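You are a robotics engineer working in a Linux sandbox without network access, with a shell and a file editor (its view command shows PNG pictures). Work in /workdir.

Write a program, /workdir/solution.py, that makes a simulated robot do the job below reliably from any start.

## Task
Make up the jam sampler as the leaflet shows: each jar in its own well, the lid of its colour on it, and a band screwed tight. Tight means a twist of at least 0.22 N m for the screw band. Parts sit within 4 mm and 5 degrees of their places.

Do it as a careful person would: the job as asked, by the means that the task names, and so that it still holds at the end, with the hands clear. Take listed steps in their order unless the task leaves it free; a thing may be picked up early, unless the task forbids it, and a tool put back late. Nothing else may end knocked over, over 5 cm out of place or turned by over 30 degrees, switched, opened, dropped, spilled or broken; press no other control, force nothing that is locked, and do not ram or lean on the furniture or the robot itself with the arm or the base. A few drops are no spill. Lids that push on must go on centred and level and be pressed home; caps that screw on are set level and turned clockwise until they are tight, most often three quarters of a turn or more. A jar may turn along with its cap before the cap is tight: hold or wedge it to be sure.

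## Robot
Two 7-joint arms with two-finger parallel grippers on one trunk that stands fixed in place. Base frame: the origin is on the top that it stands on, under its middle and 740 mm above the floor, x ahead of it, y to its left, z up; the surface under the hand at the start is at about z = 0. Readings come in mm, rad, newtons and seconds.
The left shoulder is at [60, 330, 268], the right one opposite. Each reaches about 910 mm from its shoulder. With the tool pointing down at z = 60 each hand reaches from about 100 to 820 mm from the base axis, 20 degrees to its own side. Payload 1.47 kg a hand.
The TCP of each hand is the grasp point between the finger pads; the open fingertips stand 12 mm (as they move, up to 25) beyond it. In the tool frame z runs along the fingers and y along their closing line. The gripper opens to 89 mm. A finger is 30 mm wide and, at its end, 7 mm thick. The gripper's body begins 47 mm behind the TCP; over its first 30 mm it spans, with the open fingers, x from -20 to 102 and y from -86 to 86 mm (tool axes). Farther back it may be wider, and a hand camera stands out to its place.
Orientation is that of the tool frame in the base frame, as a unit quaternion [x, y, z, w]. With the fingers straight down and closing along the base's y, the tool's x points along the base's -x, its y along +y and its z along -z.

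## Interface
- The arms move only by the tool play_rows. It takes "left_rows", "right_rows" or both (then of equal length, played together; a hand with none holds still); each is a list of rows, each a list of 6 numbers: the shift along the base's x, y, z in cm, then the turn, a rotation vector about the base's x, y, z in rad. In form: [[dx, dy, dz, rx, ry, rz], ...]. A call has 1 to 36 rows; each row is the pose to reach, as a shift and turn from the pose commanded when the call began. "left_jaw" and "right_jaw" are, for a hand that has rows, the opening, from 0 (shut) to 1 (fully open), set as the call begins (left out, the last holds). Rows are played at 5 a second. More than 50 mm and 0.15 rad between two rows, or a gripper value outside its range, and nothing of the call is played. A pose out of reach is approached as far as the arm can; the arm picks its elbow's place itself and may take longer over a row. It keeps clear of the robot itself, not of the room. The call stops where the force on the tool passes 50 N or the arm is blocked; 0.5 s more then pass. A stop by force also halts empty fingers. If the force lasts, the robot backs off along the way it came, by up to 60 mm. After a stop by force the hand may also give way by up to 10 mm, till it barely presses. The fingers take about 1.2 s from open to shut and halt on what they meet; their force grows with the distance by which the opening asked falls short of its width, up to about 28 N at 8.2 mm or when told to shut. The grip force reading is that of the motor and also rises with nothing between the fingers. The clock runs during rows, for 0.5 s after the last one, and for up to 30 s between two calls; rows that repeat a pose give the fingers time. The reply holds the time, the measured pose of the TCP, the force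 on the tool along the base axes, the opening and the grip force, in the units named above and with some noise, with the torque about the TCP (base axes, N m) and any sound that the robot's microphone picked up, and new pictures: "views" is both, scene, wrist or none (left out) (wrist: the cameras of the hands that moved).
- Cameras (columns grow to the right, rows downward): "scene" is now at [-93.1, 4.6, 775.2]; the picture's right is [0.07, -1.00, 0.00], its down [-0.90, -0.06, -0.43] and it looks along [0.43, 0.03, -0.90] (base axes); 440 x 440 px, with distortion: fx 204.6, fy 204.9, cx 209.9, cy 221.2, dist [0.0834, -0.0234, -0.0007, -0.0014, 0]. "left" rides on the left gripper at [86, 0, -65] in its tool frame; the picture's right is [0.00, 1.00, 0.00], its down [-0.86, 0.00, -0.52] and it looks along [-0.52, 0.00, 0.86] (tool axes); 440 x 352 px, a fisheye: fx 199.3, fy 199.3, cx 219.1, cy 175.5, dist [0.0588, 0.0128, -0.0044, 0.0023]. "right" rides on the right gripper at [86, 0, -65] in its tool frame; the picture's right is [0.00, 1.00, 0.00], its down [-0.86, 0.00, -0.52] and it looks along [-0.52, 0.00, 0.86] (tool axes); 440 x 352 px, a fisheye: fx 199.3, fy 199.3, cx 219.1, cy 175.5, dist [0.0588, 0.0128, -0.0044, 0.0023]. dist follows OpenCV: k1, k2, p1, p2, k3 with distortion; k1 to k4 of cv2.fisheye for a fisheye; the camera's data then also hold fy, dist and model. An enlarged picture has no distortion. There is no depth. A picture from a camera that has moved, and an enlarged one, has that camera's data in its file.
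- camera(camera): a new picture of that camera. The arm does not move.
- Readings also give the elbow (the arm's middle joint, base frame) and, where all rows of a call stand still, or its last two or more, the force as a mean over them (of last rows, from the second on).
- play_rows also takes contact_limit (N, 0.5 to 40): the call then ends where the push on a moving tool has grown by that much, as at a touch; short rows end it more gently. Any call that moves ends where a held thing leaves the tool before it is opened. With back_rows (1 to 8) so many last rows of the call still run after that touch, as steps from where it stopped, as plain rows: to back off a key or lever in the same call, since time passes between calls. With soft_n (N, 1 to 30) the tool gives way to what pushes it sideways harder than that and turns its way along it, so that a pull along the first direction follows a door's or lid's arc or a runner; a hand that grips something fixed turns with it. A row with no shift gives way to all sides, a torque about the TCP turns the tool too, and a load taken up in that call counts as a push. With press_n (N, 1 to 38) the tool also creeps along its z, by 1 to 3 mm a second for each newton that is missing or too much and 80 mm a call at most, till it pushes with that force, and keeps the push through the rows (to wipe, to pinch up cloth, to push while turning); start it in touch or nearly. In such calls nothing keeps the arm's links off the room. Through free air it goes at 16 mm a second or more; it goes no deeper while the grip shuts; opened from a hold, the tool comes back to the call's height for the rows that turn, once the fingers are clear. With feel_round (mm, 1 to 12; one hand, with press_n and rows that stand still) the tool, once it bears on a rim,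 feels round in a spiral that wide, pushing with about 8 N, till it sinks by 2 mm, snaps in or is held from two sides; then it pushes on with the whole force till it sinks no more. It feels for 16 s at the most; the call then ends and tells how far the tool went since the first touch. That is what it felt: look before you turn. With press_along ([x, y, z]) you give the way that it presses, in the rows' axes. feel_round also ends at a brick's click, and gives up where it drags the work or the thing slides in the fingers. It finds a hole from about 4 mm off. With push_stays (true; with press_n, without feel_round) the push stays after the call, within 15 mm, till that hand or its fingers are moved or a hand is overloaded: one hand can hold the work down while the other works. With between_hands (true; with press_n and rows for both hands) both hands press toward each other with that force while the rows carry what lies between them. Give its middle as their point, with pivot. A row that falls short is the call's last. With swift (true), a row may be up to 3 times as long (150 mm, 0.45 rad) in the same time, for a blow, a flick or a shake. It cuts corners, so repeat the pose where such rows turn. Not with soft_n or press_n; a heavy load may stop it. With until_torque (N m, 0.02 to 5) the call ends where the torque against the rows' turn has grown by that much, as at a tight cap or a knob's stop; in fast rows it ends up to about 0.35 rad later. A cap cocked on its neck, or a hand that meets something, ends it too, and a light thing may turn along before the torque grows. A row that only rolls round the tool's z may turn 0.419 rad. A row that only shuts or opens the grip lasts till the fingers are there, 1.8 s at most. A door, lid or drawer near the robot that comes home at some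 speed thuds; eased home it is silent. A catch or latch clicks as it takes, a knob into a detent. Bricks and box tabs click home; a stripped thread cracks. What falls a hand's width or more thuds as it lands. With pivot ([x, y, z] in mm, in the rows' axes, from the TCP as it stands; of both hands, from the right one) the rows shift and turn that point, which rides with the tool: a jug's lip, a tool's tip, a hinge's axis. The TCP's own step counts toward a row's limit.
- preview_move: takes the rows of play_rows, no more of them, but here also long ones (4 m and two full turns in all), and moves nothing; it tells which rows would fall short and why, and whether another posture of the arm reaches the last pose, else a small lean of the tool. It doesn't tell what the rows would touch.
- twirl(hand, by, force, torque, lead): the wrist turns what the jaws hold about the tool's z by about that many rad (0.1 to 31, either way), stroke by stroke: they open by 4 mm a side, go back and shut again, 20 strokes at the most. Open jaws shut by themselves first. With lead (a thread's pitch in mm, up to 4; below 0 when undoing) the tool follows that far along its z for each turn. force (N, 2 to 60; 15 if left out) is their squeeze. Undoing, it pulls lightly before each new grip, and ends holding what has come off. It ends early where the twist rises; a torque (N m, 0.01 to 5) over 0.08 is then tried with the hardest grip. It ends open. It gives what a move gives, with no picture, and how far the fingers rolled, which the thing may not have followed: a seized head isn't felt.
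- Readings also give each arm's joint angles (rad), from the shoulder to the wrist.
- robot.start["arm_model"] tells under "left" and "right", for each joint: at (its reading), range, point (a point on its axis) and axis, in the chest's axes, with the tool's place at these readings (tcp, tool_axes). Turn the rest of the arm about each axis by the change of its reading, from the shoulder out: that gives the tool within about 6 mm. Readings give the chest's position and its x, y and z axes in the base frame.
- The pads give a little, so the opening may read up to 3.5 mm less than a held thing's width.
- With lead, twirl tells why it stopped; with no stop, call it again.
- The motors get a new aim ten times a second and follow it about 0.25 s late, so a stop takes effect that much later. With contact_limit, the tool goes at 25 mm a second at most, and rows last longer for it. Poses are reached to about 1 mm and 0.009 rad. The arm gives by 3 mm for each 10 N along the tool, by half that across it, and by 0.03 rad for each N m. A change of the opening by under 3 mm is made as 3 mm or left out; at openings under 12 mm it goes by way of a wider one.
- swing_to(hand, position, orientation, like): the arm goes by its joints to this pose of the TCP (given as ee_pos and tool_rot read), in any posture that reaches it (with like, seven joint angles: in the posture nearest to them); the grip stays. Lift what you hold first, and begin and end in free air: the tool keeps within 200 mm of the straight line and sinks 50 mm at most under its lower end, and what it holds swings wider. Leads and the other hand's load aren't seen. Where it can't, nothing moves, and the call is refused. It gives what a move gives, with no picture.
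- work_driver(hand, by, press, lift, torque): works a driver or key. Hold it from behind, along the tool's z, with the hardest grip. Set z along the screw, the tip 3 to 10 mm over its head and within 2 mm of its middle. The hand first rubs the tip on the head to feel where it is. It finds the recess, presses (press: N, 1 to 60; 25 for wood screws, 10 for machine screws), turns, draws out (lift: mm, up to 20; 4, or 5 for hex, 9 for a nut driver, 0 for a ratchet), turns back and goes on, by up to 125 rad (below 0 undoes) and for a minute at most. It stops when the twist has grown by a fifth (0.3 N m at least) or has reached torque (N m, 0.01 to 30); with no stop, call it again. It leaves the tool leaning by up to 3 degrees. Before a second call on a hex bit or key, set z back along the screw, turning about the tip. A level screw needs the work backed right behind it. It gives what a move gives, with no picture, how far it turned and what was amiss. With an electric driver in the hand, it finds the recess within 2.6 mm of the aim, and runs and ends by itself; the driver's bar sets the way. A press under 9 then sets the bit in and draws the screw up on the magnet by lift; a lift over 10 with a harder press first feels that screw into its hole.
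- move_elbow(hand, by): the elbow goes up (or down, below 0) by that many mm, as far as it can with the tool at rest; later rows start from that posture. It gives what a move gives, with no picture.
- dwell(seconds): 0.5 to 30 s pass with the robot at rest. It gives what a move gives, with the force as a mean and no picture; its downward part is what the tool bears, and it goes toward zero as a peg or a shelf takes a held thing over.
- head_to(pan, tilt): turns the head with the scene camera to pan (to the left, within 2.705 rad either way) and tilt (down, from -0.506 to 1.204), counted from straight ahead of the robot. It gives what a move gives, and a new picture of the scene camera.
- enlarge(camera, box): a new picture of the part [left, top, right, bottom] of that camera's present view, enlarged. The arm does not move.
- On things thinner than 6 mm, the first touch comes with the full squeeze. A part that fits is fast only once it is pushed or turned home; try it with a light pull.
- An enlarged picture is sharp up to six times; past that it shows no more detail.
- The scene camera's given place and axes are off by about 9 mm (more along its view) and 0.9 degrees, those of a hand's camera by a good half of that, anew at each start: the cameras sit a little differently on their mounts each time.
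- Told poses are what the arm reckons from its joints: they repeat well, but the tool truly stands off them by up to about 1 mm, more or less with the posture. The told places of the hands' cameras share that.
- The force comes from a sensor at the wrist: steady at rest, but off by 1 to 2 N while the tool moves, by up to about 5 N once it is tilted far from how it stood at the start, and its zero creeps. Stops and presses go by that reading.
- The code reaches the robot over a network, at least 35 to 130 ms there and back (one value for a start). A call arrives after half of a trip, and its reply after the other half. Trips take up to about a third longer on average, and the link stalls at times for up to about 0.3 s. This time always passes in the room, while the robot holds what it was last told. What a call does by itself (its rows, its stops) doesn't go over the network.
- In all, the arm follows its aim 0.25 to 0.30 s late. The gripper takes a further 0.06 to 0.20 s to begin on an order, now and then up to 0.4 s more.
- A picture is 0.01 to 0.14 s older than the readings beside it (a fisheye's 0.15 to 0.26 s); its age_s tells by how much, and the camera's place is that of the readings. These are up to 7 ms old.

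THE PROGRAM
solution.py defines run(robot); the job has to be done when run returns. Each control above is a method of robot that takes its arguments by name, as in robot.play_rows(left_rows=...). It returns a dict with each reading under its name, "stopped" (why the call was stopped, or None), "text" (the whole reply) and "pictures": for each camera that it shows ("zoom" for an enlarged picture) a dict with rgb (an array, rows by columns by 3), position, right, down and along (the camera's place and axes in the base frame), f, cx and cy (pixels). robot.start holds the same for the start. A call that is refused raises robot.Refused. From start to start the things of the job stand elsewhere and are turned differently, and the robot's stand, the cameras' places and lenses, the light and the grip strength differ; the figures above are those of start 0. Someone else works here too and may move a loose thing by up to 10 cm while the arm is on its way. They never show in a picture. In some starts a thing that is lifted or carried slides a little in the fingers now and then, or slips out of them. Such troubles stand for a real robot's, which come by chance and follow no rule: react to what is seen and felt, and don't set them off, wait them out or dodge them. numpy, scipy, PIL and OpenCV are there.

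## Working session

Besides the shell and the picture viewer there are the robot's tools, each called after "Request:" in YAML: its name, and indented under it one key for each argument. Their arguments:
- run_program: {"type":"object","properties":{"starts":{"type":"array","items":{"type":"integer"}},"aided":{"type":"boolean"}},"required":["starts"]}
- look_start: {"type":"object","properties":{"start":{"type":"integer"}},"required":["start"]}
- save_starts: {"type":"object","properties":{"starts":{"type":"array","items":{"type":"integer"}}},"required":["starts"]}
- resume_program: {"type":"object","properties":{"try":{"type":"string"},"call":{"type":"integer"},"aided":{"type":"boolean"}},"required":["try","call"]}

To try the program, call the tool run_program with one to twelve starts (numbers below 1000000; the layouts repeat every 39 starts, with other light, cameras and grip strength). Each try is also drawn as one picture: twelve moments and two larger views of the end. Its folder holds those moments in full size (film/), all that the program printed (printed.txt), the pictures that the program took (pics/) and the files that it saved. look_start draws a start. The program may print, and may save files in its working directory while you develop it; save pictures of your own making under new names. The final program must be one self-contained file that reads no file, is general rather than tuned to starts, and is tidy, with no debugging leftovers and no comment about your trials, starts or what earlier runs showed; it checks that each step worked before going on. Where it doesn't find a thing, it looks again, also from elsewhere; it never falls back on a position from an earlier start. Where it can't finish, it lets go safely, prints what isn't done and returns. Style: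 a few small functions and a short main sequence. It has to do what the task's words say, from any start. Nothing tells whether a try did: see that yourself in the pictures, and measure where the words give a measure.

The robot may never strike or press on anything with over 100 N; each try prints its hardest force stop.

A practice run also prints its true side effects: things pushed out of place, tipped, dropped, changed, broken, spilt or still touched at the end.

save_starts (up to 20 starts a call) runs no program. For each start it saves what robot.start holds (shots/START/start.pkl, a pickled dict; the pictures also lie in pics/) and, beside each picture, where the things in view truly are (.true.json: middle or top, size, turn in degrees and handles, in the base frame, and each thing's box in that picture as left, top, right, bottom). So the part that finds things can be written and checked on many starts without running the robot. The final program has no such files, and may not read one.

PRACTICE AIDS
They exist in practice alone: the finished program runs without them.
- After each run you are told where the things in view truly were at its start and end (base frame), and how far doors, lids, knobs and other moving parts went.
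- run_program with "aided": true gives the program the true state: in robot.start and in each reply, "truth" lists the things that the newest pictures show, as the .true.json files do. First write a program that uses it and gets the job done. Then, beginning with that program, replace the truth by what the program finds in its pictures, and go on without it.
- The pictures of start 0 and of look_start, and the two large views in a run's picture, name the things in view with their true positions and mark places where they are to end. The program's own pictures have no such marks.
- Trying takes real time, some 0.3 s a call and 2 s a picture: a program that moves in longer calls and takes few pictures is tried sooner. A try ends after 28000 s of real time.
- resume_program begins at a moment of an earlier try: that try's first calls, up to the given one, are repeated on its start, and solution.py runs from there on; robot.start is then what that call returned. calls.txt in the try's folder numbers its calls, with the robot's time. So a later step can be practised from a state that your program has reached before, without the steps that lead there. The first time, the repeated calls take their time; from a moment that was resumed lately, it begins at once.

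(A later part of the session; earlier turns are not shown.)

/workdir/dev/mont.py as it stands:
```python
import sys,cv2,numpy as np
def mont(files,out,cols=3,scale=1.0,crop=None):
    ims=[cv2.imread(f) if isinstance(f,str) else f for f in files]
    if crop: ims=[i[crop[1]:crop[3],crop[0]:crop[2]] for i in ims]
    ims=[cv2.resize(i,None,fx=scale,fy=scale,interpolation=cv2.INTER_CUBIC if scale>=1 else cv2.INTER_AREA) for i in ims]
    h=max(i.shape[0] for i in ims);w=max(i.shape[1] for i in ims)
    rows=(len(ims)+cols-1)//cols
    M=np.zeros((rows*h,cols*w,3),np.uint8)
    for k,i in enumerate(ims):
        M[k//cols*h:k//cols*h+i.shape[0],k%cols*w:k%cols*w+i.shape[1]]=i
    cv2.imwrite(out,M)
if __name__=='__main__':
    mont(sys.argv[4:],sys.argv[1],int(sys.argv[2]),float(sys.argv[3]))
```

View /workdir/view/a.png

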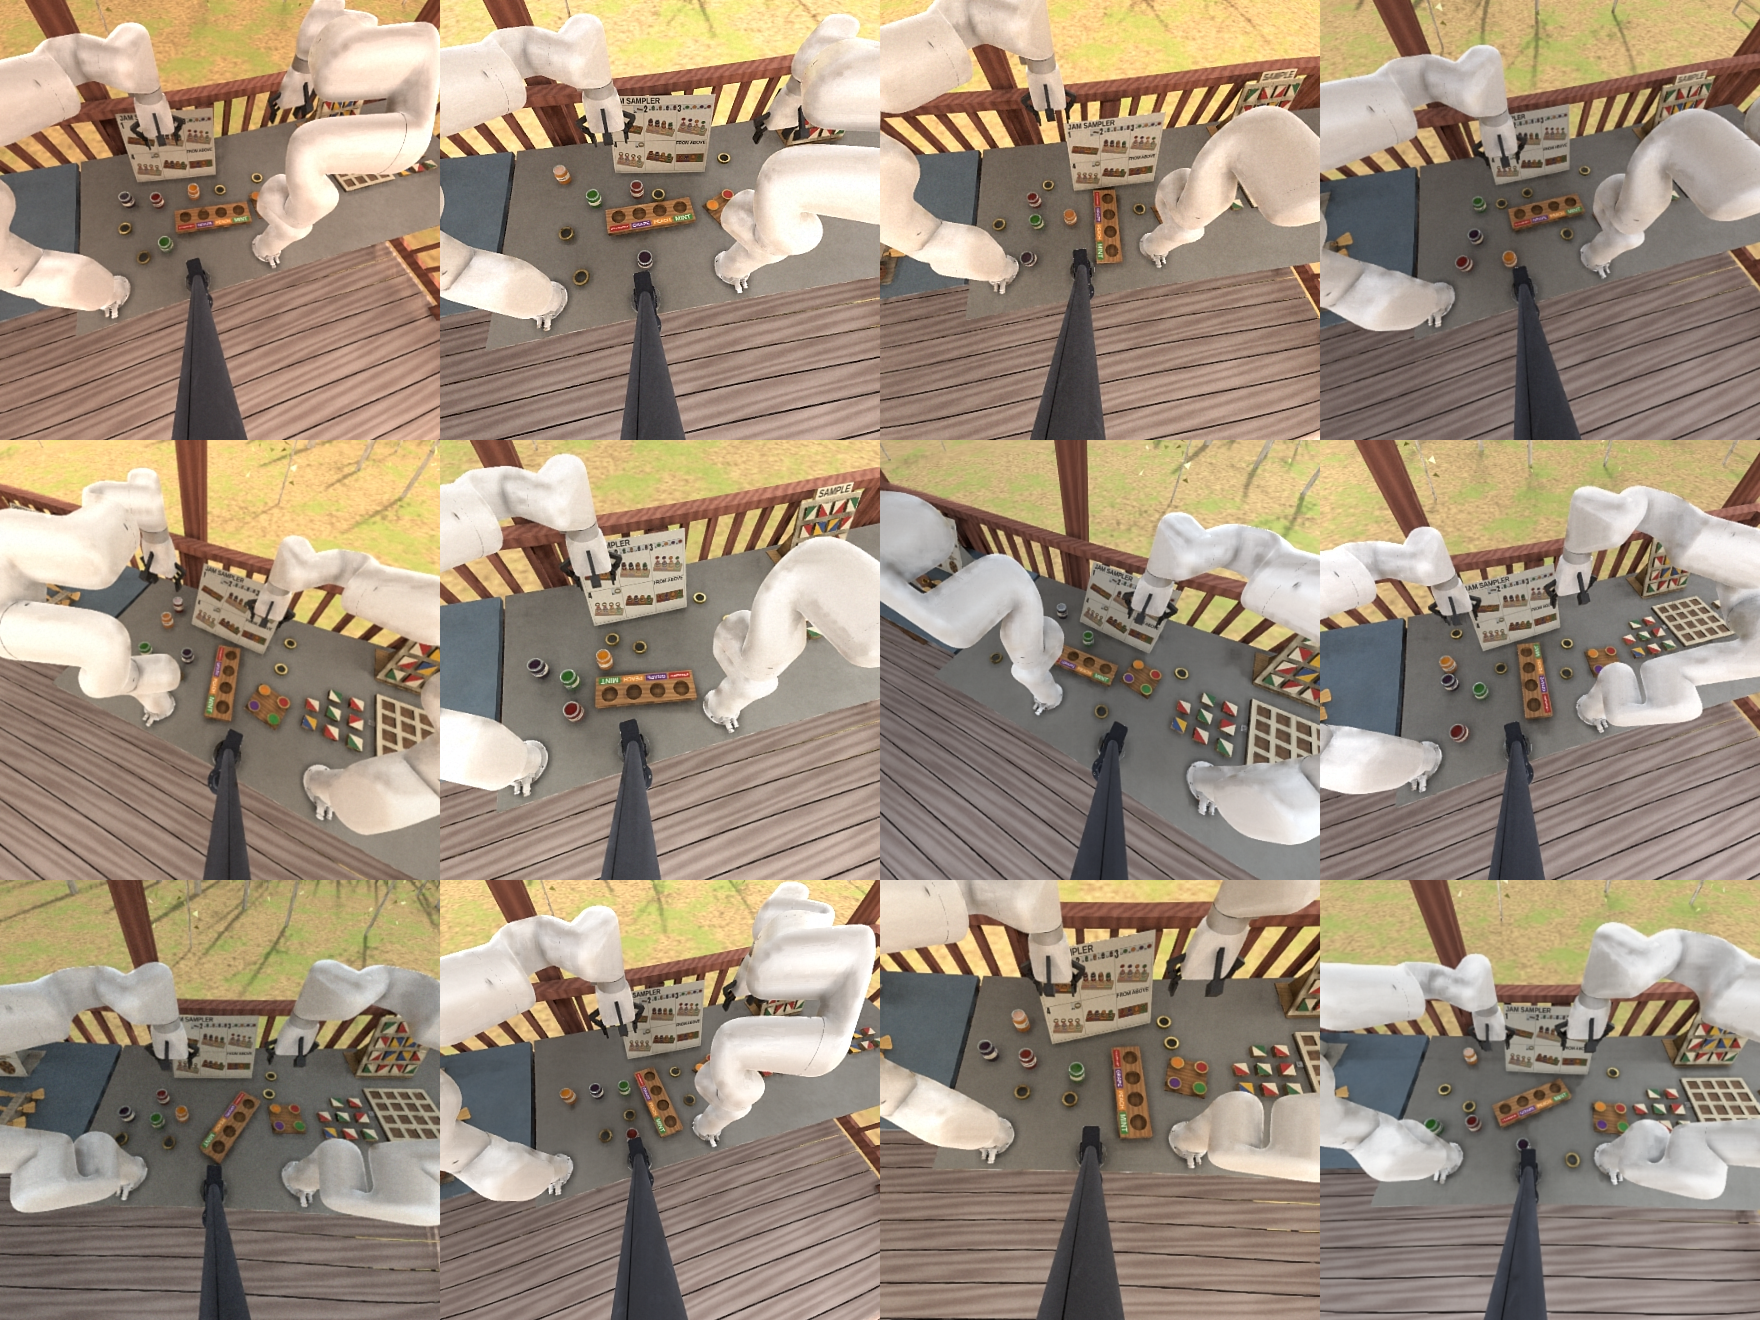

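View /workdir/view/b.png

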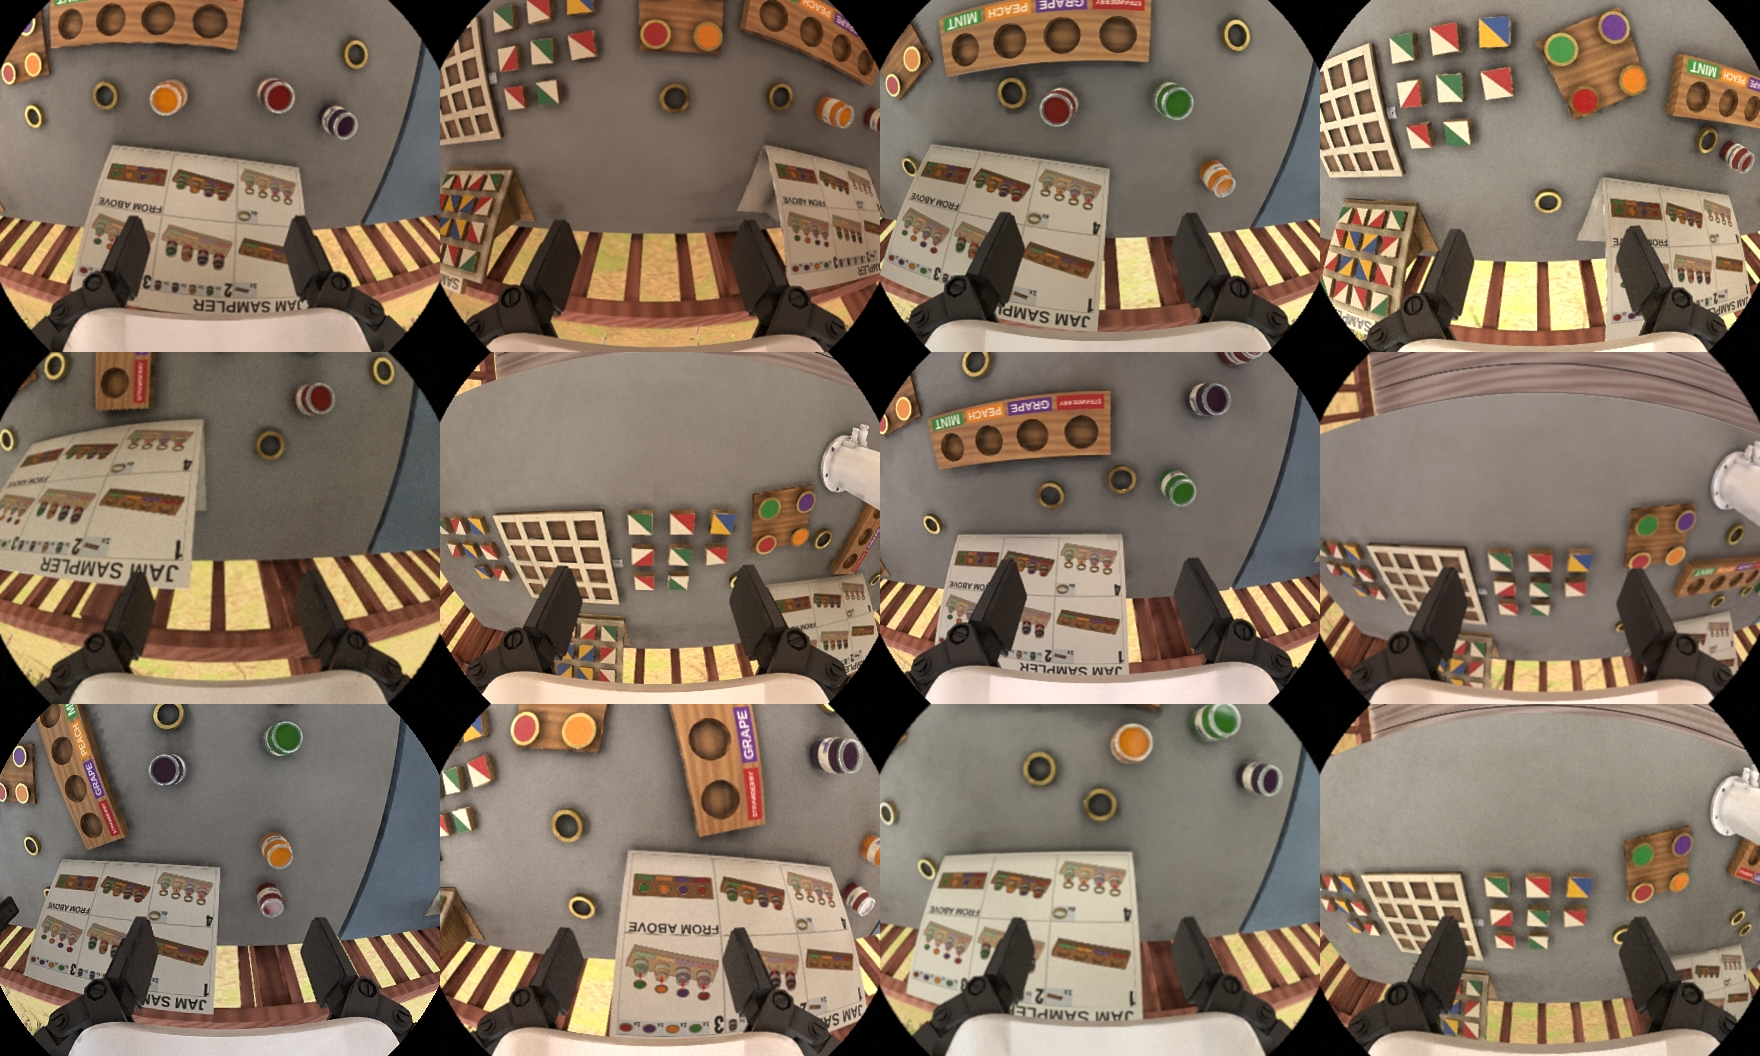

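```bash
cd /workdir; cat > solution.py <<'E'
import numpy as np
def run(robot):
    print(dir(robot))
    r=robot.enlarge(camera='scene',box=[165,85,280,185])
    print(r['text']); print({k:v for k,v in r['pictures']['zoom'].items() if k!='rgb'}, r['pictures']['zoom']['rgb'].shape)
    robot.enlarge(camera='left',box=[20,130,130,240])
    robot.enlarge(camera='left',box=[120,140,240,260])
    robot.enlarge(camera='left',box=[0,190,120,310])
    robot.enlarge(camera='left',box=[110,220,230,340])
    robot.enlarge(camera='left',box=[110,60,210,140])
    robot.enlarge(camera='left',box=[50,0,170,90])
    robot.enlarge(camera='left',box=[160,0,280,90])
    robot.enlarge(camera='left',box=[300,140,375,215])
    robot.enlarge(camera='right',box=[210,0,335,125])
    robot.enlarge(camera='right',box=[195,170,265,235])
    robot.enlarge(camera='right',box=[365,110,440,185])
    robot.enlarge(camera='scene',box=[160,240,260,340])
    robot.enlarge(camera='scene',box=[105,150,185,230])
    robot.enlarge(camera='scene',box=[250,170,320,240])
    print(robot.start.get('truth'))
E
```

```text
(no output)
```

Request:
run_program:
  starts: [2]
  aided: true

```text
start 2: the program ran to its end; ended at 1 s after 15 calls; force stops 0; side effects: none; picture: runs/003_start2/film.png
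truly, at the start (base frame, mm): jam caddy middle [318.0, -70.0, 14.0], turned -90.0 degrees; strawberry jam jar middle [445.0, -34.0, 35.0], turned 158.0 degrees; red flat lid middle [359.0, -414.0, 22.0], turned -154.0 degrees; grape jam jar middle [132.0, -19.0, 35.0], turned 153.0 degrees; purple flat lid middle [241.0, -374.0, 22.0], turned -154.0 degrees; peach jam jar middle [584.0, 282.0, 35.0], turned -88.0 degrees; orange flat lid middle [320.0, -335.0, 22.0], turned -154.0 degrees; mint jam jar middle [432.0, 150.0, 35.0], turned 173.0 degrees; green flat lid middle [280.0, -453.0, 22.0], turned -154.0 degrees; screw band middle [567.0, -470.0, 7.0], turned 8.0 degrees; screw band middle [421.0, -125.0, 7.0], turned -171.0 degrees; screw band middle [303.0, 273.0, 7.0], turned 31.0 degrees; screw band middle [118.0, 218.0, 7.0], turned -29.0 degrees; red and cream tile middle [330.0, -552.0, 10.0], turned -85.0 degrees; lid rest middle [300.0, -394.0, 10.0], turned -64.0 degrees; green and cream tile middle [410.0, -632.0, 10.0], turned 89.0 degrees
truly, at the end (base frame, mm): jam caddy middle [318.0, -70.0, 14.0], turned -90.0 degrees; strawberry jam jar middle [445.0, -34.0, 35.0], turned 158.0 degrees; red flat lid middle [359.0, -414.0, 22.0], turned -154.0 degrees; grape jam jar middle [132.0, -19.0, 35.0], turned 153.0 degrees; purple flat lid middle [241.0, -374.0, 22.0], turned -154.0 degrees; peach jam jar middle [584.0, 282.0, 35.0], turned -88.0 degrees; orange flat lid middle [320.0, -335.0, 22.0], turned -154.0 degrees; mint jam jar middle [432.0, 150.0, 35.0], turned 173.0 degrees; green flat lid middle [280.0, -453.0, 22.0], turned -154.0 degrees; screw band middle [567.0, -470.0, 7.0], turned 8.0 degrees; screw band middle [421.0,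 -125.0, 7.0], turned -171.0 degrees; screw band middle [303.0, 273.0, 7.0], turned 31.0 degrees; screw band middle [118.0, 218.0, 7.0], turned -29.0 degrees; red and cream tile middle [330.0, -552.0, 10.0], turned -85.0 degrees; lid rest middle [300.0, -394.0, 10.0], turned -64.0 degrees; green and cream tile middle [410.0, -632.0, 10.0], turned 89.0 degrees
cx and cy of its own
{'position': array([-92.6, -11.2, 776.2]), 'right': array([-0.1643, -0.9864,  0.    ]), 'down': array([-0.8823,  0.1469, -0.4472]), 'along': array([ 0.4411, -0.0735, -0.8945]), 'f': 809.6, 'cx': 172.0, 'cy': 543.5, 'age_s': 0.043} (440, 440, 3)
[{'name': 'jam caddy', 'centre': [318.0, -70.0, 14.0], 'size': [356.0, 108.0, 28.0], 'yaw': -90.0, 'tilt': 0, 'foot_top_z': [0.0, 28.0]}, {'name': 'strawberry jam jar', 'centre': [445.0, -34.0, 35.0], 'size': [56.0, 56.0, 70.0], 'yaw': 158.0, 'tilt': 0, 'foot_top_z': [0.0, 70.0]}, {'name': 'red flat lid', 'centre': [359.0, -414.0, 22.0], 'size': [50.0, 50.0, 4.0], 'yaw': -154.0, 'tilt': 0, 'foot_top_z': [20.0, 24.0]}, {'name': 'grape jam jar', 'centre': [132.0, -19.0, 35.0], 'size': [56.0, 56.0, 70.0], 'yaw': 153.0, 'tilt': 0, 'foot_top_z': [0.0, 70.0]}, {'name': 'purple flat lid', 'centre': [241.0, -374.0, 22.0], 'size': [50.0, 50.0, 4.0], 'yaw': -154.0, 'tilt': 0, 'foot_top_z': [20.0, 24.0]}, {'name': 'peach jam jar', 'centre': [584.0, 282.0, 35.0], 'size': [56.0, 56.0, 70.0], 'yaw': -88.0, 'tilt': 0, 'foot_top_z': [0.0, 70.0]}, {'name': 'orange flat lid', 'centre': [320.0, -335.0, 22.0], 'size': [50.0, 50.0, 4.0], 'yaw': -154.0, 'tilt': 0, 'foot_top_z': [20.0, 24.0]}, {'name': 'mint jam jar', 'centre': [432.0, 150.0, 35.0], 'size': [56.0, 56.0, 70.0], 'yaw': 173.0, 'tilt': 0, 'foot_top_z': [0.0, 70.0]}, {'name': 'green flat lid', 'centre': [280.0, -453.0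, 22.0], 'size': [50.0, 50.0, 4.0], 'yaw': -154.0, 'tilt': 0, 'foot_top_z': [20.0, 24.0]}, {'name': 'screw band', 'centre': [567.0, -470.0, 7.0], 'size': [56.0, 56.0, 14.0], 'yaw': 8.0, 'tilt': 0, 'foot_top_z': [0.0, 14.0]}, {'name': 'screw band', 'centre': [421.0, -125.0, 7.0], 'size': [56.0, 56.0, 14.0], 'yaw': -171.0, 'tilt': 0, 'foot_top_z': [0.0, 14.0]}, {'name': 'screw band', 'centre': [303.0, 273.0, 7.0], 'size': [56.0, 56.0, 14.0], 'yaw': 31.0, 'tilt': 0, 'foot_top_z': [0.0, 14.0]}, {'name': 'screw band', 'centre': [118.0, 218.0, 7.0], 'size': [56.0, 56.0, 14.0], 'yaw': -29.0, 'tilt': 0, 'foot_top_z': [0.0, 14.0]}, {'name': 'red and cream tile', 'centre': [330.0, -552.0, 10.0], 'size': [46.0, 46.0, 19.0], 'yaw': -85.0, 'tilt': 0, 'foot_top_z': [0.0, 19.0]}, {'name': 'lid rest', 'centre': [300.0, -394.0, 10.0], 'size': [144.0, 144.0, 20.0], 'yaw': -64.0, 'tilt': 0, 'foot_top_z': [0.0, 20.0]}, {'name': 'green and cream tile', 'centre': [410.0, -632.0, 10.0], 'size': [46.0, 46.0, 19.0], 'yaw': 89.0, 'tilt': 0, 'foot_top_z': [0.0, 19.0]}]
```

```bash
cd /workdir; ls -R runs | head -80; cat runs/003_start2/printed.txt | cut -c1-600; cat runs/003_start2/calls.txt; python3 dev/mont.py view/a.png 4 1 $(ls runs/003_start2/pics/*zoom*.png)
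```

```text
runs:
003_start2

runs/003_start2:
calls.txt
film
film.png
pics
printed.txt
solution.py

runs/003_start2/film:
00_0s.png
01_0s.png
02_0s.png
03_0s.png
04_0s.png
05_0s.png
06_1s.png
07_1s.png
08_1s.png
09_1s.png
10_1s.png
11_1s.png

runs/003_start2/pics:
000_left.json
000_left.png
000_right.json
000_right.png
000_scene.json
000_scene.png
001_zoom.json
001_zoom.png
002_zoom.json
002_zoom.png
003_zoom.json
003_zoom.png
004_zoom.json
004_zoom.png
005_zoom.json
005_zoom.png
006_zoom.json
006_zoom.png
007_zoom.json
007_zoom.png
008_zoom.json
008_zoom.png
009_zoom.json
009_zoom.png
010_zoom.json
010_zoom.png
011_zoom.json
011_zoom.png
012_zoom.json
012_zoom.png
013_zoom.json
013_zoom.png
014_zoom.json
014_zoom.png
015_zoom.json
015_zoom.png
['Refused', '__class__', '__copy__', '__deepcopy__', '__delattr__', '__dict__', '__dir__', '__doc__', '__eq__', '__firstlineno__', '__format__', '__ge__', '__getattr__', '__getattribute__', '__getstate__', '__gt__', '__hash__', '__init__', '__init_subclass__', '__le__', '__lt__', '__module__', '__ne__', '__new__', '__reduce__', '__reduce_ex__', '__repr__', '__setattr__', '__sizeof__', '__static_attributes__', '__str__', '__subclasshook__', '__weakref__', '_answer', '_n', 'start']
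3.86 times; it has an f, cx and cy of its own
{'position': array([-92.6, -11.2, 776.2]), 'right': array([-0.1643, -0.9864,  0.    ]), 'down': array([-0.8823,  0.1469, -0.4472]), 'along': array([ 0.4411, -0.0735, -0.8945]), 'f': 809.6, 'cx': 172.0, 'cy': 543.5, 'age_s': 0.043} (440, 440, 3)
[{'name': 'jam caddy', 'centre': [318.0, -70.0, 14.0], 'size': [356.0, 108.0, 28.0], 'yaw': -90.0, 'tilt': 0, 'foot_top_z': [0.0, 28.0]}, {'name': 'strawberry jam jar', 'centre': [445.0, -34.0, 35.0], 'size': [56.0, 56.0, 70.0], 'yaw': 158.0, 'tilt': 0, 'foot_top_z': [0.0, 70.0]}, {'name': 'red flat lid', 'centre': [359.0, -414.0, 22.0], 'size': [50.0, 50.0, 4.0], 'yaw': -154.0, 'tilt': 0, 'foot_top_z': [20.0, 24.0]}, {'name': 'grape jam jar', 'centre': [132.0, -19.0, 35.0], 'size': [56.0, 56.0, 70.0], 'yaw': 153.0, 'tilt': 0, 'foot_top_z': [0.0, 70.0]}, {'name': 'purple flat lid', 'centre': [
1 0.1 s enlarge
2 0.1 s enlarge
3 0.2 s enlarge
4 0.3 s enlarge
5 0.4 s enlarge
6 0.5 s enlarge
7 0.6 s enlarge
8 0.7 s enlarge
9 0.8 s enlarge
10 0.8 s enlarge
11 0.9 s enlarge
12 1.0 s enlarge
13 1.1 s enlarge
14 1.2 s enlarge
15 1.3 s enlarge
```

View /workdir/view/a.png

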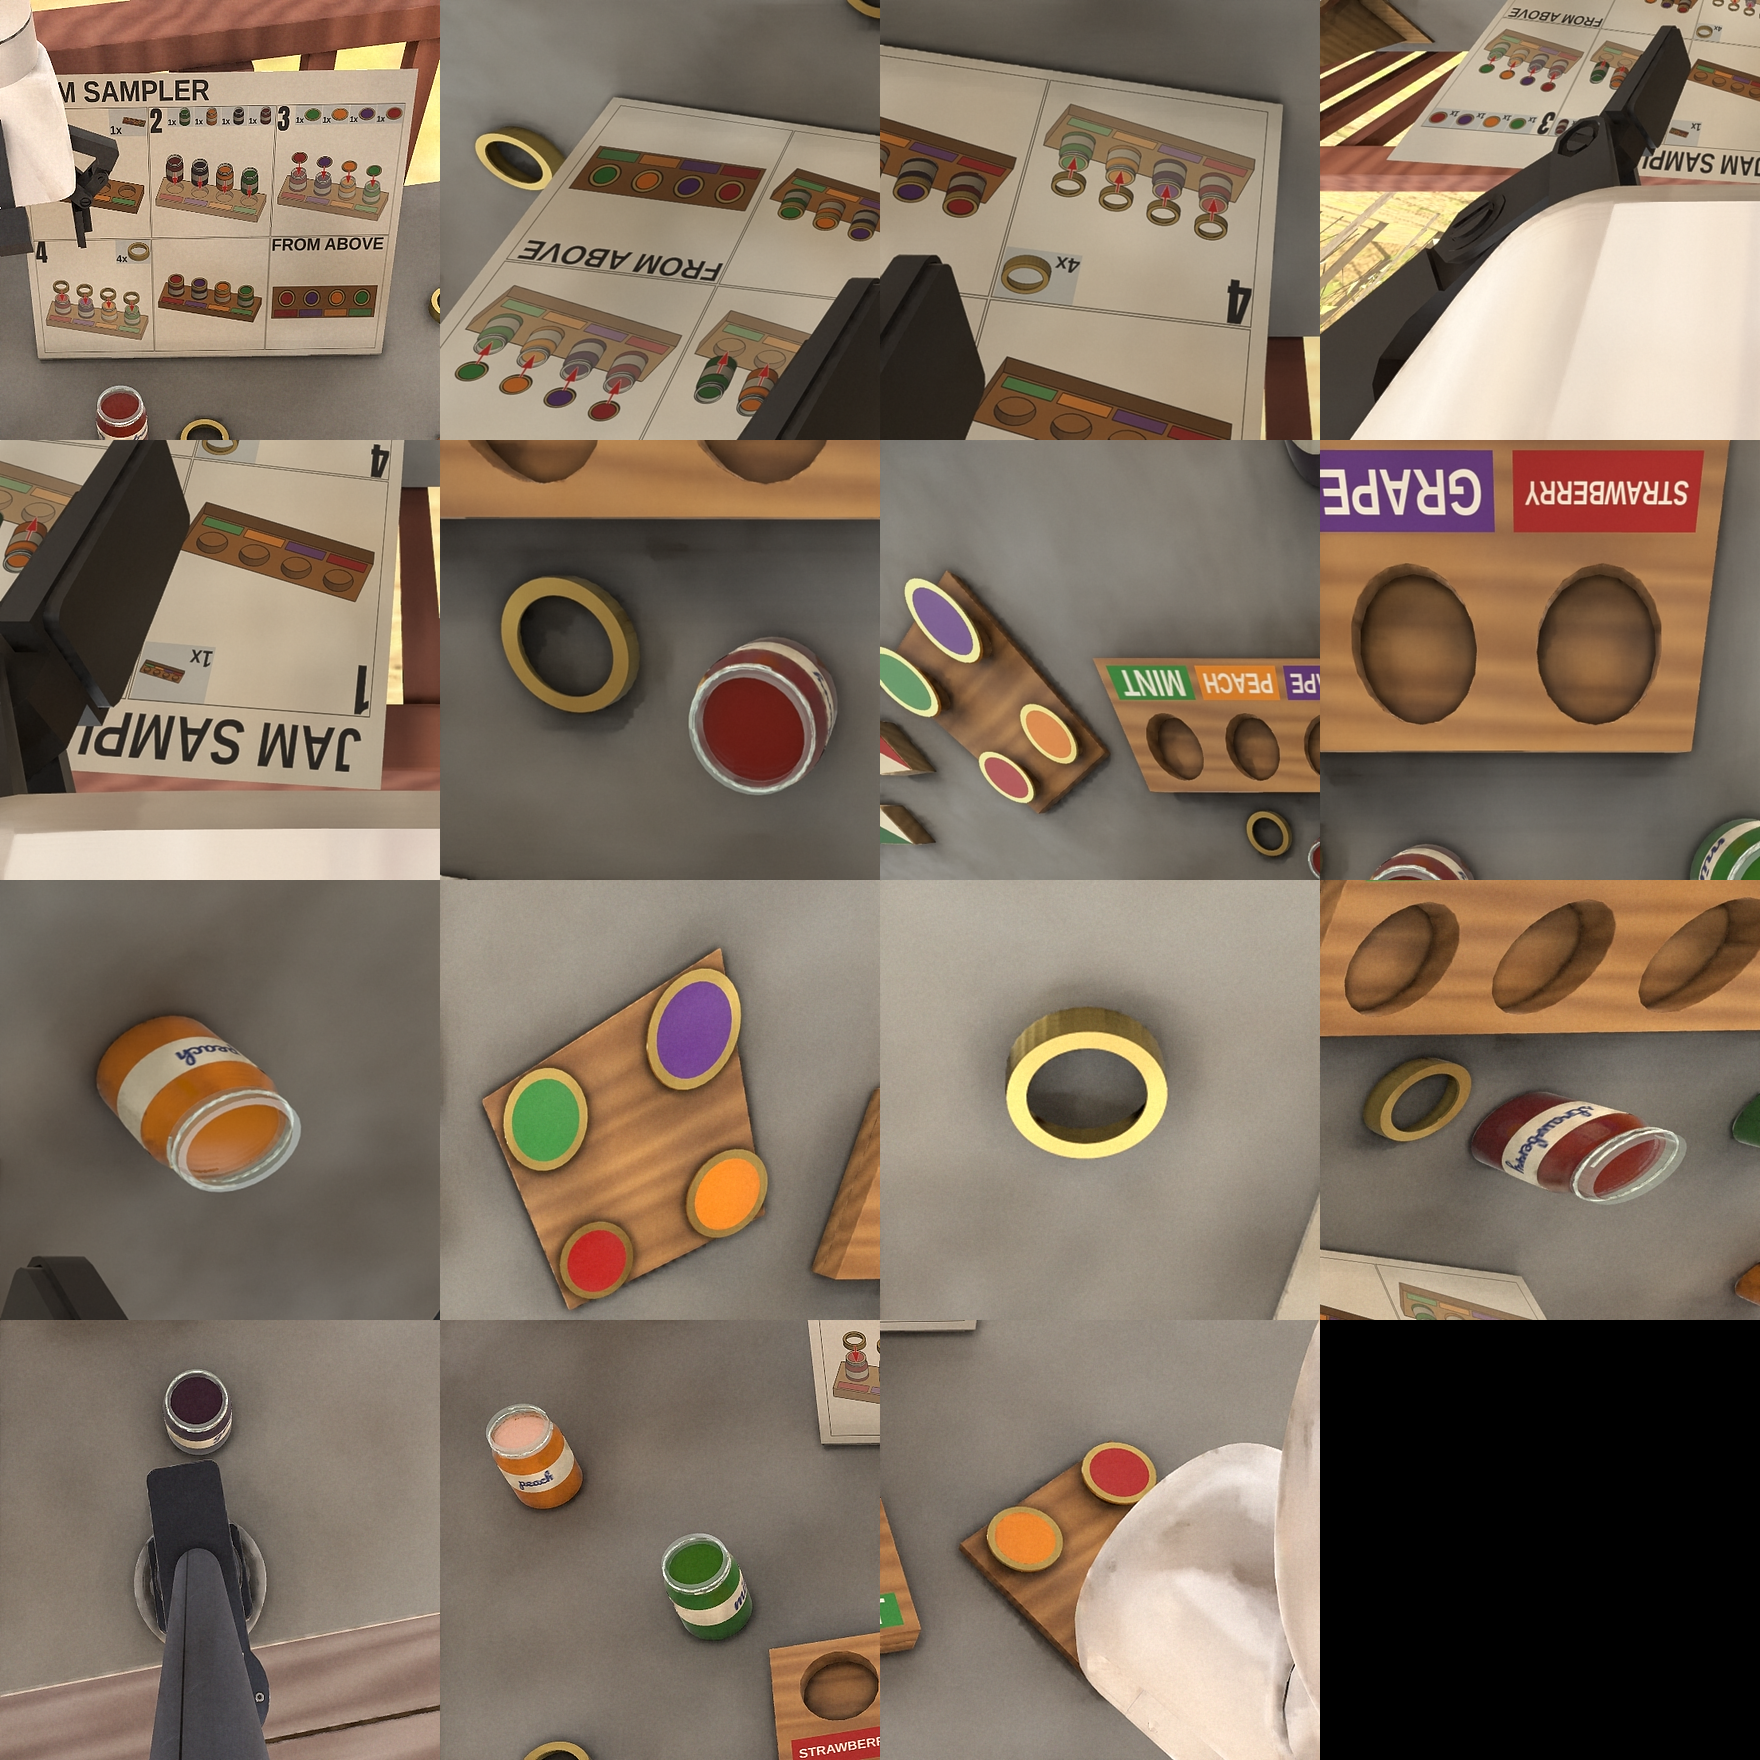

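View /workdir/runs/003_start2/film.png

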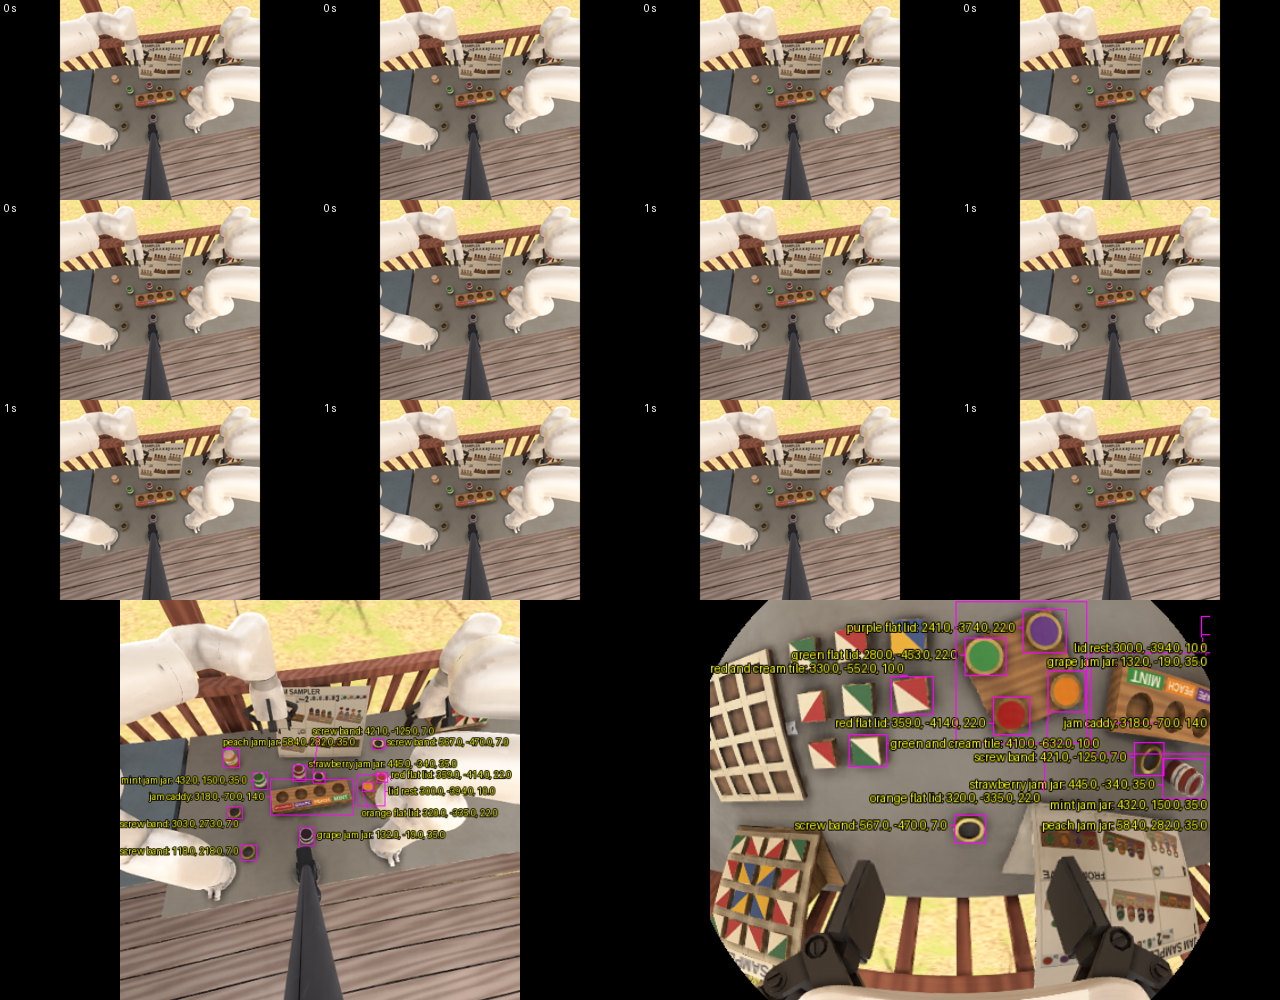

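Request:
look_start:
  start: 10

```text
time: 0.0
left_ee_pos: [388.3, -49.5, 338.4]
left_tool_rot: [0.0, 1.0, 0.0, 0.0]
left_contact_force: [0.0, 0.0, 0.0]
left_wrist_torque: [0.0, 0.0, 0.0]
left_width: 88.7
left_grip_force: 0.1
left_joint angles: [0.787, 0.082, 0.073, 1.628, -0.005, 1.433, -2.279]
left_elbow: [111.2, 272.9, 555.9]
right_ee_pos: [402.6, -498.8, 330.9]
right_tool_rot: [0.0, 1.0, 0.0, 0.0]
right_contact_force: [0.0, 0.0, 0.0]
right_wrist_torque: [0.0, 0.0, 0.0]
right_width: 88.7
right_grip_force: 0.2
right_joint angles: [-1.187, -0.41, 0.59, 2.072, 0.227, 1.422, 2.471]
right_elbow: [58.1, -248.1, 553.9]
chest position: [-0.1, 0.0, 267.9]
chest axes: [[1.0, 0.0, 0.0], [0.0, 1.0, 0.0], [0.0, 0.0, 1.0]]
head pan, tilt: [-0.265, 1.131]
pictures: runs/004_start10/pics/000_scene.png, runs/004_start10/pics/000_right.png, runs/004_start10/pics/000_left.png
```

```bash
cd /workdir; cat > dev/base0.py <<'E'
import numpy as np, pickle, time
from scipy.spatial.transform import Rotation as Rot
np.set_printoptions(precision=2,suppress=True,linewidth=200)
def down(az):
    c,s=np.cos(az),np.sin(az)
    return np.array([[c,s,0],[s,-c,0],[0,0,-1.]])
BASE={'left':np.array([60.,330.]),'right':np.array([60.,-330.])}
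def wrap(a): return (a+np.pi)%(2*np.pi)-np.pi
class B:
    def __init__(s,robot): s.r=robot; s.now=robot.start
    def call(s,name,**k):
        r=getattr(s.r,name)(**k)
        if 'left_ee_pos' in r: s.now=r
        if r.get('stopped'): print('  STOP',name,r['stopped'])
        return r
    def pos(s,h): return np.array(s.now[h+'_ee_pos'])
    def rot(s,h): return Rot.from_quat(s.now[h+'_tool_rot']).as_matrix()
    def az(s,h): R=s.rot(h); return np.arctan2(R[1,0],R[0,0])
    def q(s,h): return np.array(s.now[h+'_joint angles'])
    def play(s,h,rows,jaw=None,**k):
        k[h+'_rows']=[list(map(float,r)) for r in rows]
        if jaw is not None: k[h+'_jaw']=float(np.clip(jaw/89,0,1))
        return s.call('play_rows',**k)
    def turn_for(s,h,p,az):
        a0=np.arctan2(*(s.pos(h)[:2]-BASE[h])[::-1]); a1=np.arctan2(*(np.array(p)[:2]-BASE[h])[::-1])
        sg=1 if h=='left' else -1
        want=wrap(az-a1)-sg*s.q(h)[6]+(a1-a0)
        return want+wrap(az-s.az(h)-want)
    def go(s,h,p,az=None,step=45,short=False,**k):
        p=np.array(p,float)
        d=p-s.pos(h); t=0 if az is None else (wrap(az-s.az(h)) if short else s.turn_for(h,p,az))
        n=int(max(1,np.ceil(np.linalg.norm(d)/step),np.ceil(abs(t)/.145)))
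        if n>36:
            s.play(h,[np.r_[d/10*i/n,0,0,t*i/n] for i in range(1,37)])
            return s.go(h,p,az,step,True,**k)
        return s.play(h,[np.r_[d/10*i/n,0,0,t*i/n] for i in range(1,n+1)],**k)
    def pose(s,h,p,R,step=45,**k):
        d=np.array(p,float)-s.pos(h); v=Rot.from_matrix(R@s.rot(h).T).as_rotvec()
        n=int(max(1,np.ceil(np.linalg.norm(d)/step),np.ceil(np.linalg.norm(v)/.145)))
        return s.play(h,[np.r_[d/10*i/n,v*i/n] for i in range(1,n+1)],**k)
    def show(s,h,tag=''):
        n=s.now; R=s.rot(h)
        print(f"{tag:14s} t{n['time']:.1f}",s.pos(h),'az %.1f'%np.degrees(s.az(h)),'tilt',np.degrees(R[:2,2]),'F',n[h+'_contact_force'],'T',n[h+'_wrist_torque'],'w',n[h+'_width'],'g',n[h+'_grip_force'],'q',s.q(h))
    def extra(s,r):
        print('   >>',[l for l in r['text'].split('\n') if not l.startswith(('left_','right_','time','chest','head pan'))], [k for k in r if k not in s.r.start])
    def truth(s,r,key=''):
        for t in r.get('truth',[]):
            if key in t['name']: print('     T',t['name'],t['centre'],t['yaw'],t['tilt'],t['foot_top_z'])
E
cat dev/base0.py > solution.py; cat >> solution.py <<'E'
def run(robot):
    b=B(robot)
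    for h,p,az in [('left',(83,215,55),-1.4),('left',(83,215,55),0),('left',(114,430,22),1.0),('left',(33,172,22),-1.0),('right',(83,215,55),-1.0),('right',(146,-424,35),-0.8),('right',(100,22,55),0),('left',(100,22,55),0),('left',(950,22,55),0)]:
        d=np.array(p)-b.pos(h); t=b.turn_for(h,p,az)
        r=robot.preview_move(**{h+'_rows':[[d[0]/10,d[1]/10,d[2]/10+10,0,0,t],[*(d/10),0,0,t]]})
        print(h,p,az,{k:v for k,v in r.items() if k!='pictures'})
    h='left'
    b.go(h,(380,400,200),0.3); b.show(h,'go')
    b.pose(h,(380,400,45),down(0.3)); b.show(h,'pose')
    b.pose(h,(380,400,45),down(0.3)); b.show(h,'pose')
    for w in (89,76,66,56,50,30,0):
        b.play(h,[[0]*6]*2,jaw=w)
        b.go(h,(380,400,30))
        r=b.go(h,(380,400,5),step=1.5,contact_limit=3); b.show(h,'touch %d'%w)
        if w==89: b.extra(r)
        b.go(h,(380,400,45)); b.show(h,'up')
    b.go(h,(350,200,200),-1.57,jaw=60); b.show(h)
    R=np.array([[0,0,1.],[1,0,0],[0,1,0]]).T
    R=Rot.from_rotvec([0.5,0,0]).as_matrix()@down(-1.57)
    b.go('right',(350,-200,260),-1.57); b.pose('right',(350,-100,260),R,views='both'); b.show('right')
    robot.enlarge(camera='right',box=[120,120,320,320])
    b.go(h,(350,200,200),0); robot.enlarge(camera='right',box=[120,120,320,320])
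    b.go(h,(350,400,300),0)
    b.pose('right',(350,-100,260),down(-1.57))
    b.go('right',(300,0,260),0); b.pose('right',(300,0,260),Rot.from_rotvec([0,0.6,0]).as_matrix()@down(0),views='both'); b.show('right')
E
```

```text
(no output)
```

Request:
run_program:
  starts: [0]
  aided: true

```text
start 0: the program ran to its end; ended at 66 s after 50 calls; force stops 0; side effects: none; picture: runs/005_start0/film.png
truly, at the start (base frame, mm): jam caddy middle [323.0, 70.0, 14.0], turned -90.0 degrees; strawberry jam jar middle [190.0, 74.0, 35.0], turned -139.0 degrees; red flat lid middle [337.0, -301.0, 22.0], turned 177.0 degrees; grape jam jar middle [545.0, 327.0, 35.0], turned 86.0 degrees; purple flat lid middle [253.0, -209.0, 22.0], turned 177.0 degrees; peach jam jar middle [443.0, 117.0, 35.0], turned -64.0 degrees; orange flat lid middle [341.0, -214.0, 22.0], turned 177.0 degrees; mint jam jar middle [145.0, 180.0, 35.0], turned 72.0 degrees; green flat lid middle [249.0, -297.0, 22.0], turned 177.0 degrees; screw band middle [425.0, 25.0, 7.0], turned -177.0 degrees; screw band middle [66.0, -187.0, 7.0], turned 38.0 degrees; screw band middle [33.0, 172.0, 7.0], turned -26.0 degrees; screw band middle [223.0, 313.0, 7.0], turned -120.0 degrees; sampler leaflet middle [631.0, 49.0, 133.0], turned -97.0 degrees; lid rest middle [295.0, -255.0, 10.0], turned -93.0 degrees
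truly, at the end (base frame, mm): jam caddy middle [323.0, 70.0, 14.0], turned -90.0 degrees; strawberry jam jar middle [190.0, 74.0, 35.0], turned -139.0 degrees; red flat lid middle [337.0, -301.0, 22.0], turned 177.0 degrees; grape jam jar middle [545.0, 327.0, 35.0], turned 86.0 degrees; purple flat lid middle [253.0, -209.0, 22.0], turned 177.0 degrees; peach jam jar middle [443.0, 117.0, 35.0], turned -64.0 degrees; orange flat lid middle [341.0, -214.0, 22.0], turned 177.0 degrees; mint jam jar middle [145.0, 180.0, 35.0], turned 72.0 degrees; green flat lid middle [249.0, -297.0, 22.0], turned 177.0 degrees; screw band middle [425.0, 25.0, 7.0], turned -177.0 degrees; screw band middle [66.0, -187.0, 7.0], turned 38.0 degrees; screw band middle [33.0, 172.0, 7.0], turned -26.0 degrees; screw band middle [223.0, 313.0, 7.0], turned -120.0 degrees; lid rest middle [295.0, -255.0, 10.0], turned -93.0 degrees; sampler leaflet middle [631.0, 49.0, 133.0], turned -97.0 degrees
 on the tool changed by as much as was asked; the commanded pose now lies on the row's line, as far along as the tool got
touch 56       t28.2 [379.9 400.6  22.5] az 17.2 tilt [ 0.13 -0.1 ] F [0.2, 0.0, 0.6] T [0.01, 0.01, 0.0] w 55.9 g 0.1 q [-0.47  0.01  0.26  2.76 -0.    0.37  0.08]
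up             t29.0 [379.6 399.   44.8] az 17.2 tilt [0.23 0.03] F [0.0, -0.1, -0.3] T [0.01, 0.0, -0.01] w 55.9 g 0.0 q [-0.46 -0.08  0.26  2.76  0.05  0.46  0.05]
  STOP play_rows stopped in row 7 (left hand): the force on the tool changed by as much as was asked; the commanded pose now lies on the row's line, as far along as the tool got
touch 50       t33.0 [380.1 400.6  23.4] az 17.2 tilt [ 0.13 -0.1 ] F [0.0, -0.4, 0.5] T [0.06, -0.01, 0.0] w 50.0 g 0.1 q [-0.47  0.01  0.25  2.76  0.    0.37  0.08]
up             t33.7 [379.8 399.6  45.3] az 17.2 tilt [0.23 0.03] F [-0.1, -0.1, -0.2] T [0.02, -0.02, -0.01] w 50.0 g 0.0 q [-0.46 -0.08  0.26  2.76  0.05  0.46  0.05]
  STOP play_rows stopped in row 5 (left hand): the force on the tool changed by as much as was asked; the commanded pose now lies on the row's line, as far along as the tool got
touch 30       t37.6 [380.1 400.7  25.5] az 17.2 tilt [ 0.13 -0.1 ] F [-0.3, -0.2, 0.6] T [0.03, -0.02, 0.01] w 30.0 g 0.1 q [-0.47 -0.    0.25  2.76  0.01  0.38  0.08]
up             t38.7 [379.  399.3  45.1] az 17.2 tilt [0.23 0.03] F [-0.3, 0.2, 0.2] T [-0.02, -0.03, 0.0] w 30.0 g 0.1 q [-0.46 -0.08  0.25  2.77  0.05  0.46  0.05]
  STOP play_rows stopped in row 6 (left hand): the force on the tool changed by as much as was asked; the commanded pose now lies on the row's line, as far along as the tool got
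touch 0        t42.9 [380.6 400.6  24.8] az 17.2 tilt [ 0.13 -0.1 ] F [-0.4, -0.1, 0.6] T [0.03, 0.01, 0.0] w 0.0 g 22.8 q [-0.46  0.    0.25  2.76  0.01  0.38  0.08]
up             t43.9 [379.9 399.2  44.9] az 17.2 tilt [0.23 0.03] F [-0.1, -0.1, 0.1] T [0.03, -0.01, -0.01] w 0.0 g 23.4 q [-0.45 -0.08  0.25  2.76  0.05  0.46  0.05]
               t47.1 [350.  200.2 200.7] az -89.7 tilt [-0.08  0.08] F [-0.2, -0.1, -0.2] T [0.01, -0.02, 0.0] w 59.9 g 0.1 q [ 0.18 -0.51  0.22  2.59  0.12  1.06 -1.25]
               t55.7 [ 349.8 -100.3  260.2] az -89.8 tilt [-0.14 27.12] F [-0.8, -0.3, -0.5] T [0.09, -0.07, -0.03] w 88.8 g 0.0 q [ 0.07 -0.56  0.31  2.52  0.72  1.09  1.59]
               t66.0 [300.   -0.5 260.5] az -0.2 tilt [-32.1   -0.19] F [0.7, -0.2, -0.2] T [0.04, 0.11, 0.0] w 88.8 g 0.0 q [0.23 0.14 0.52 1.83 0.33 1.64 0.7 ]
```

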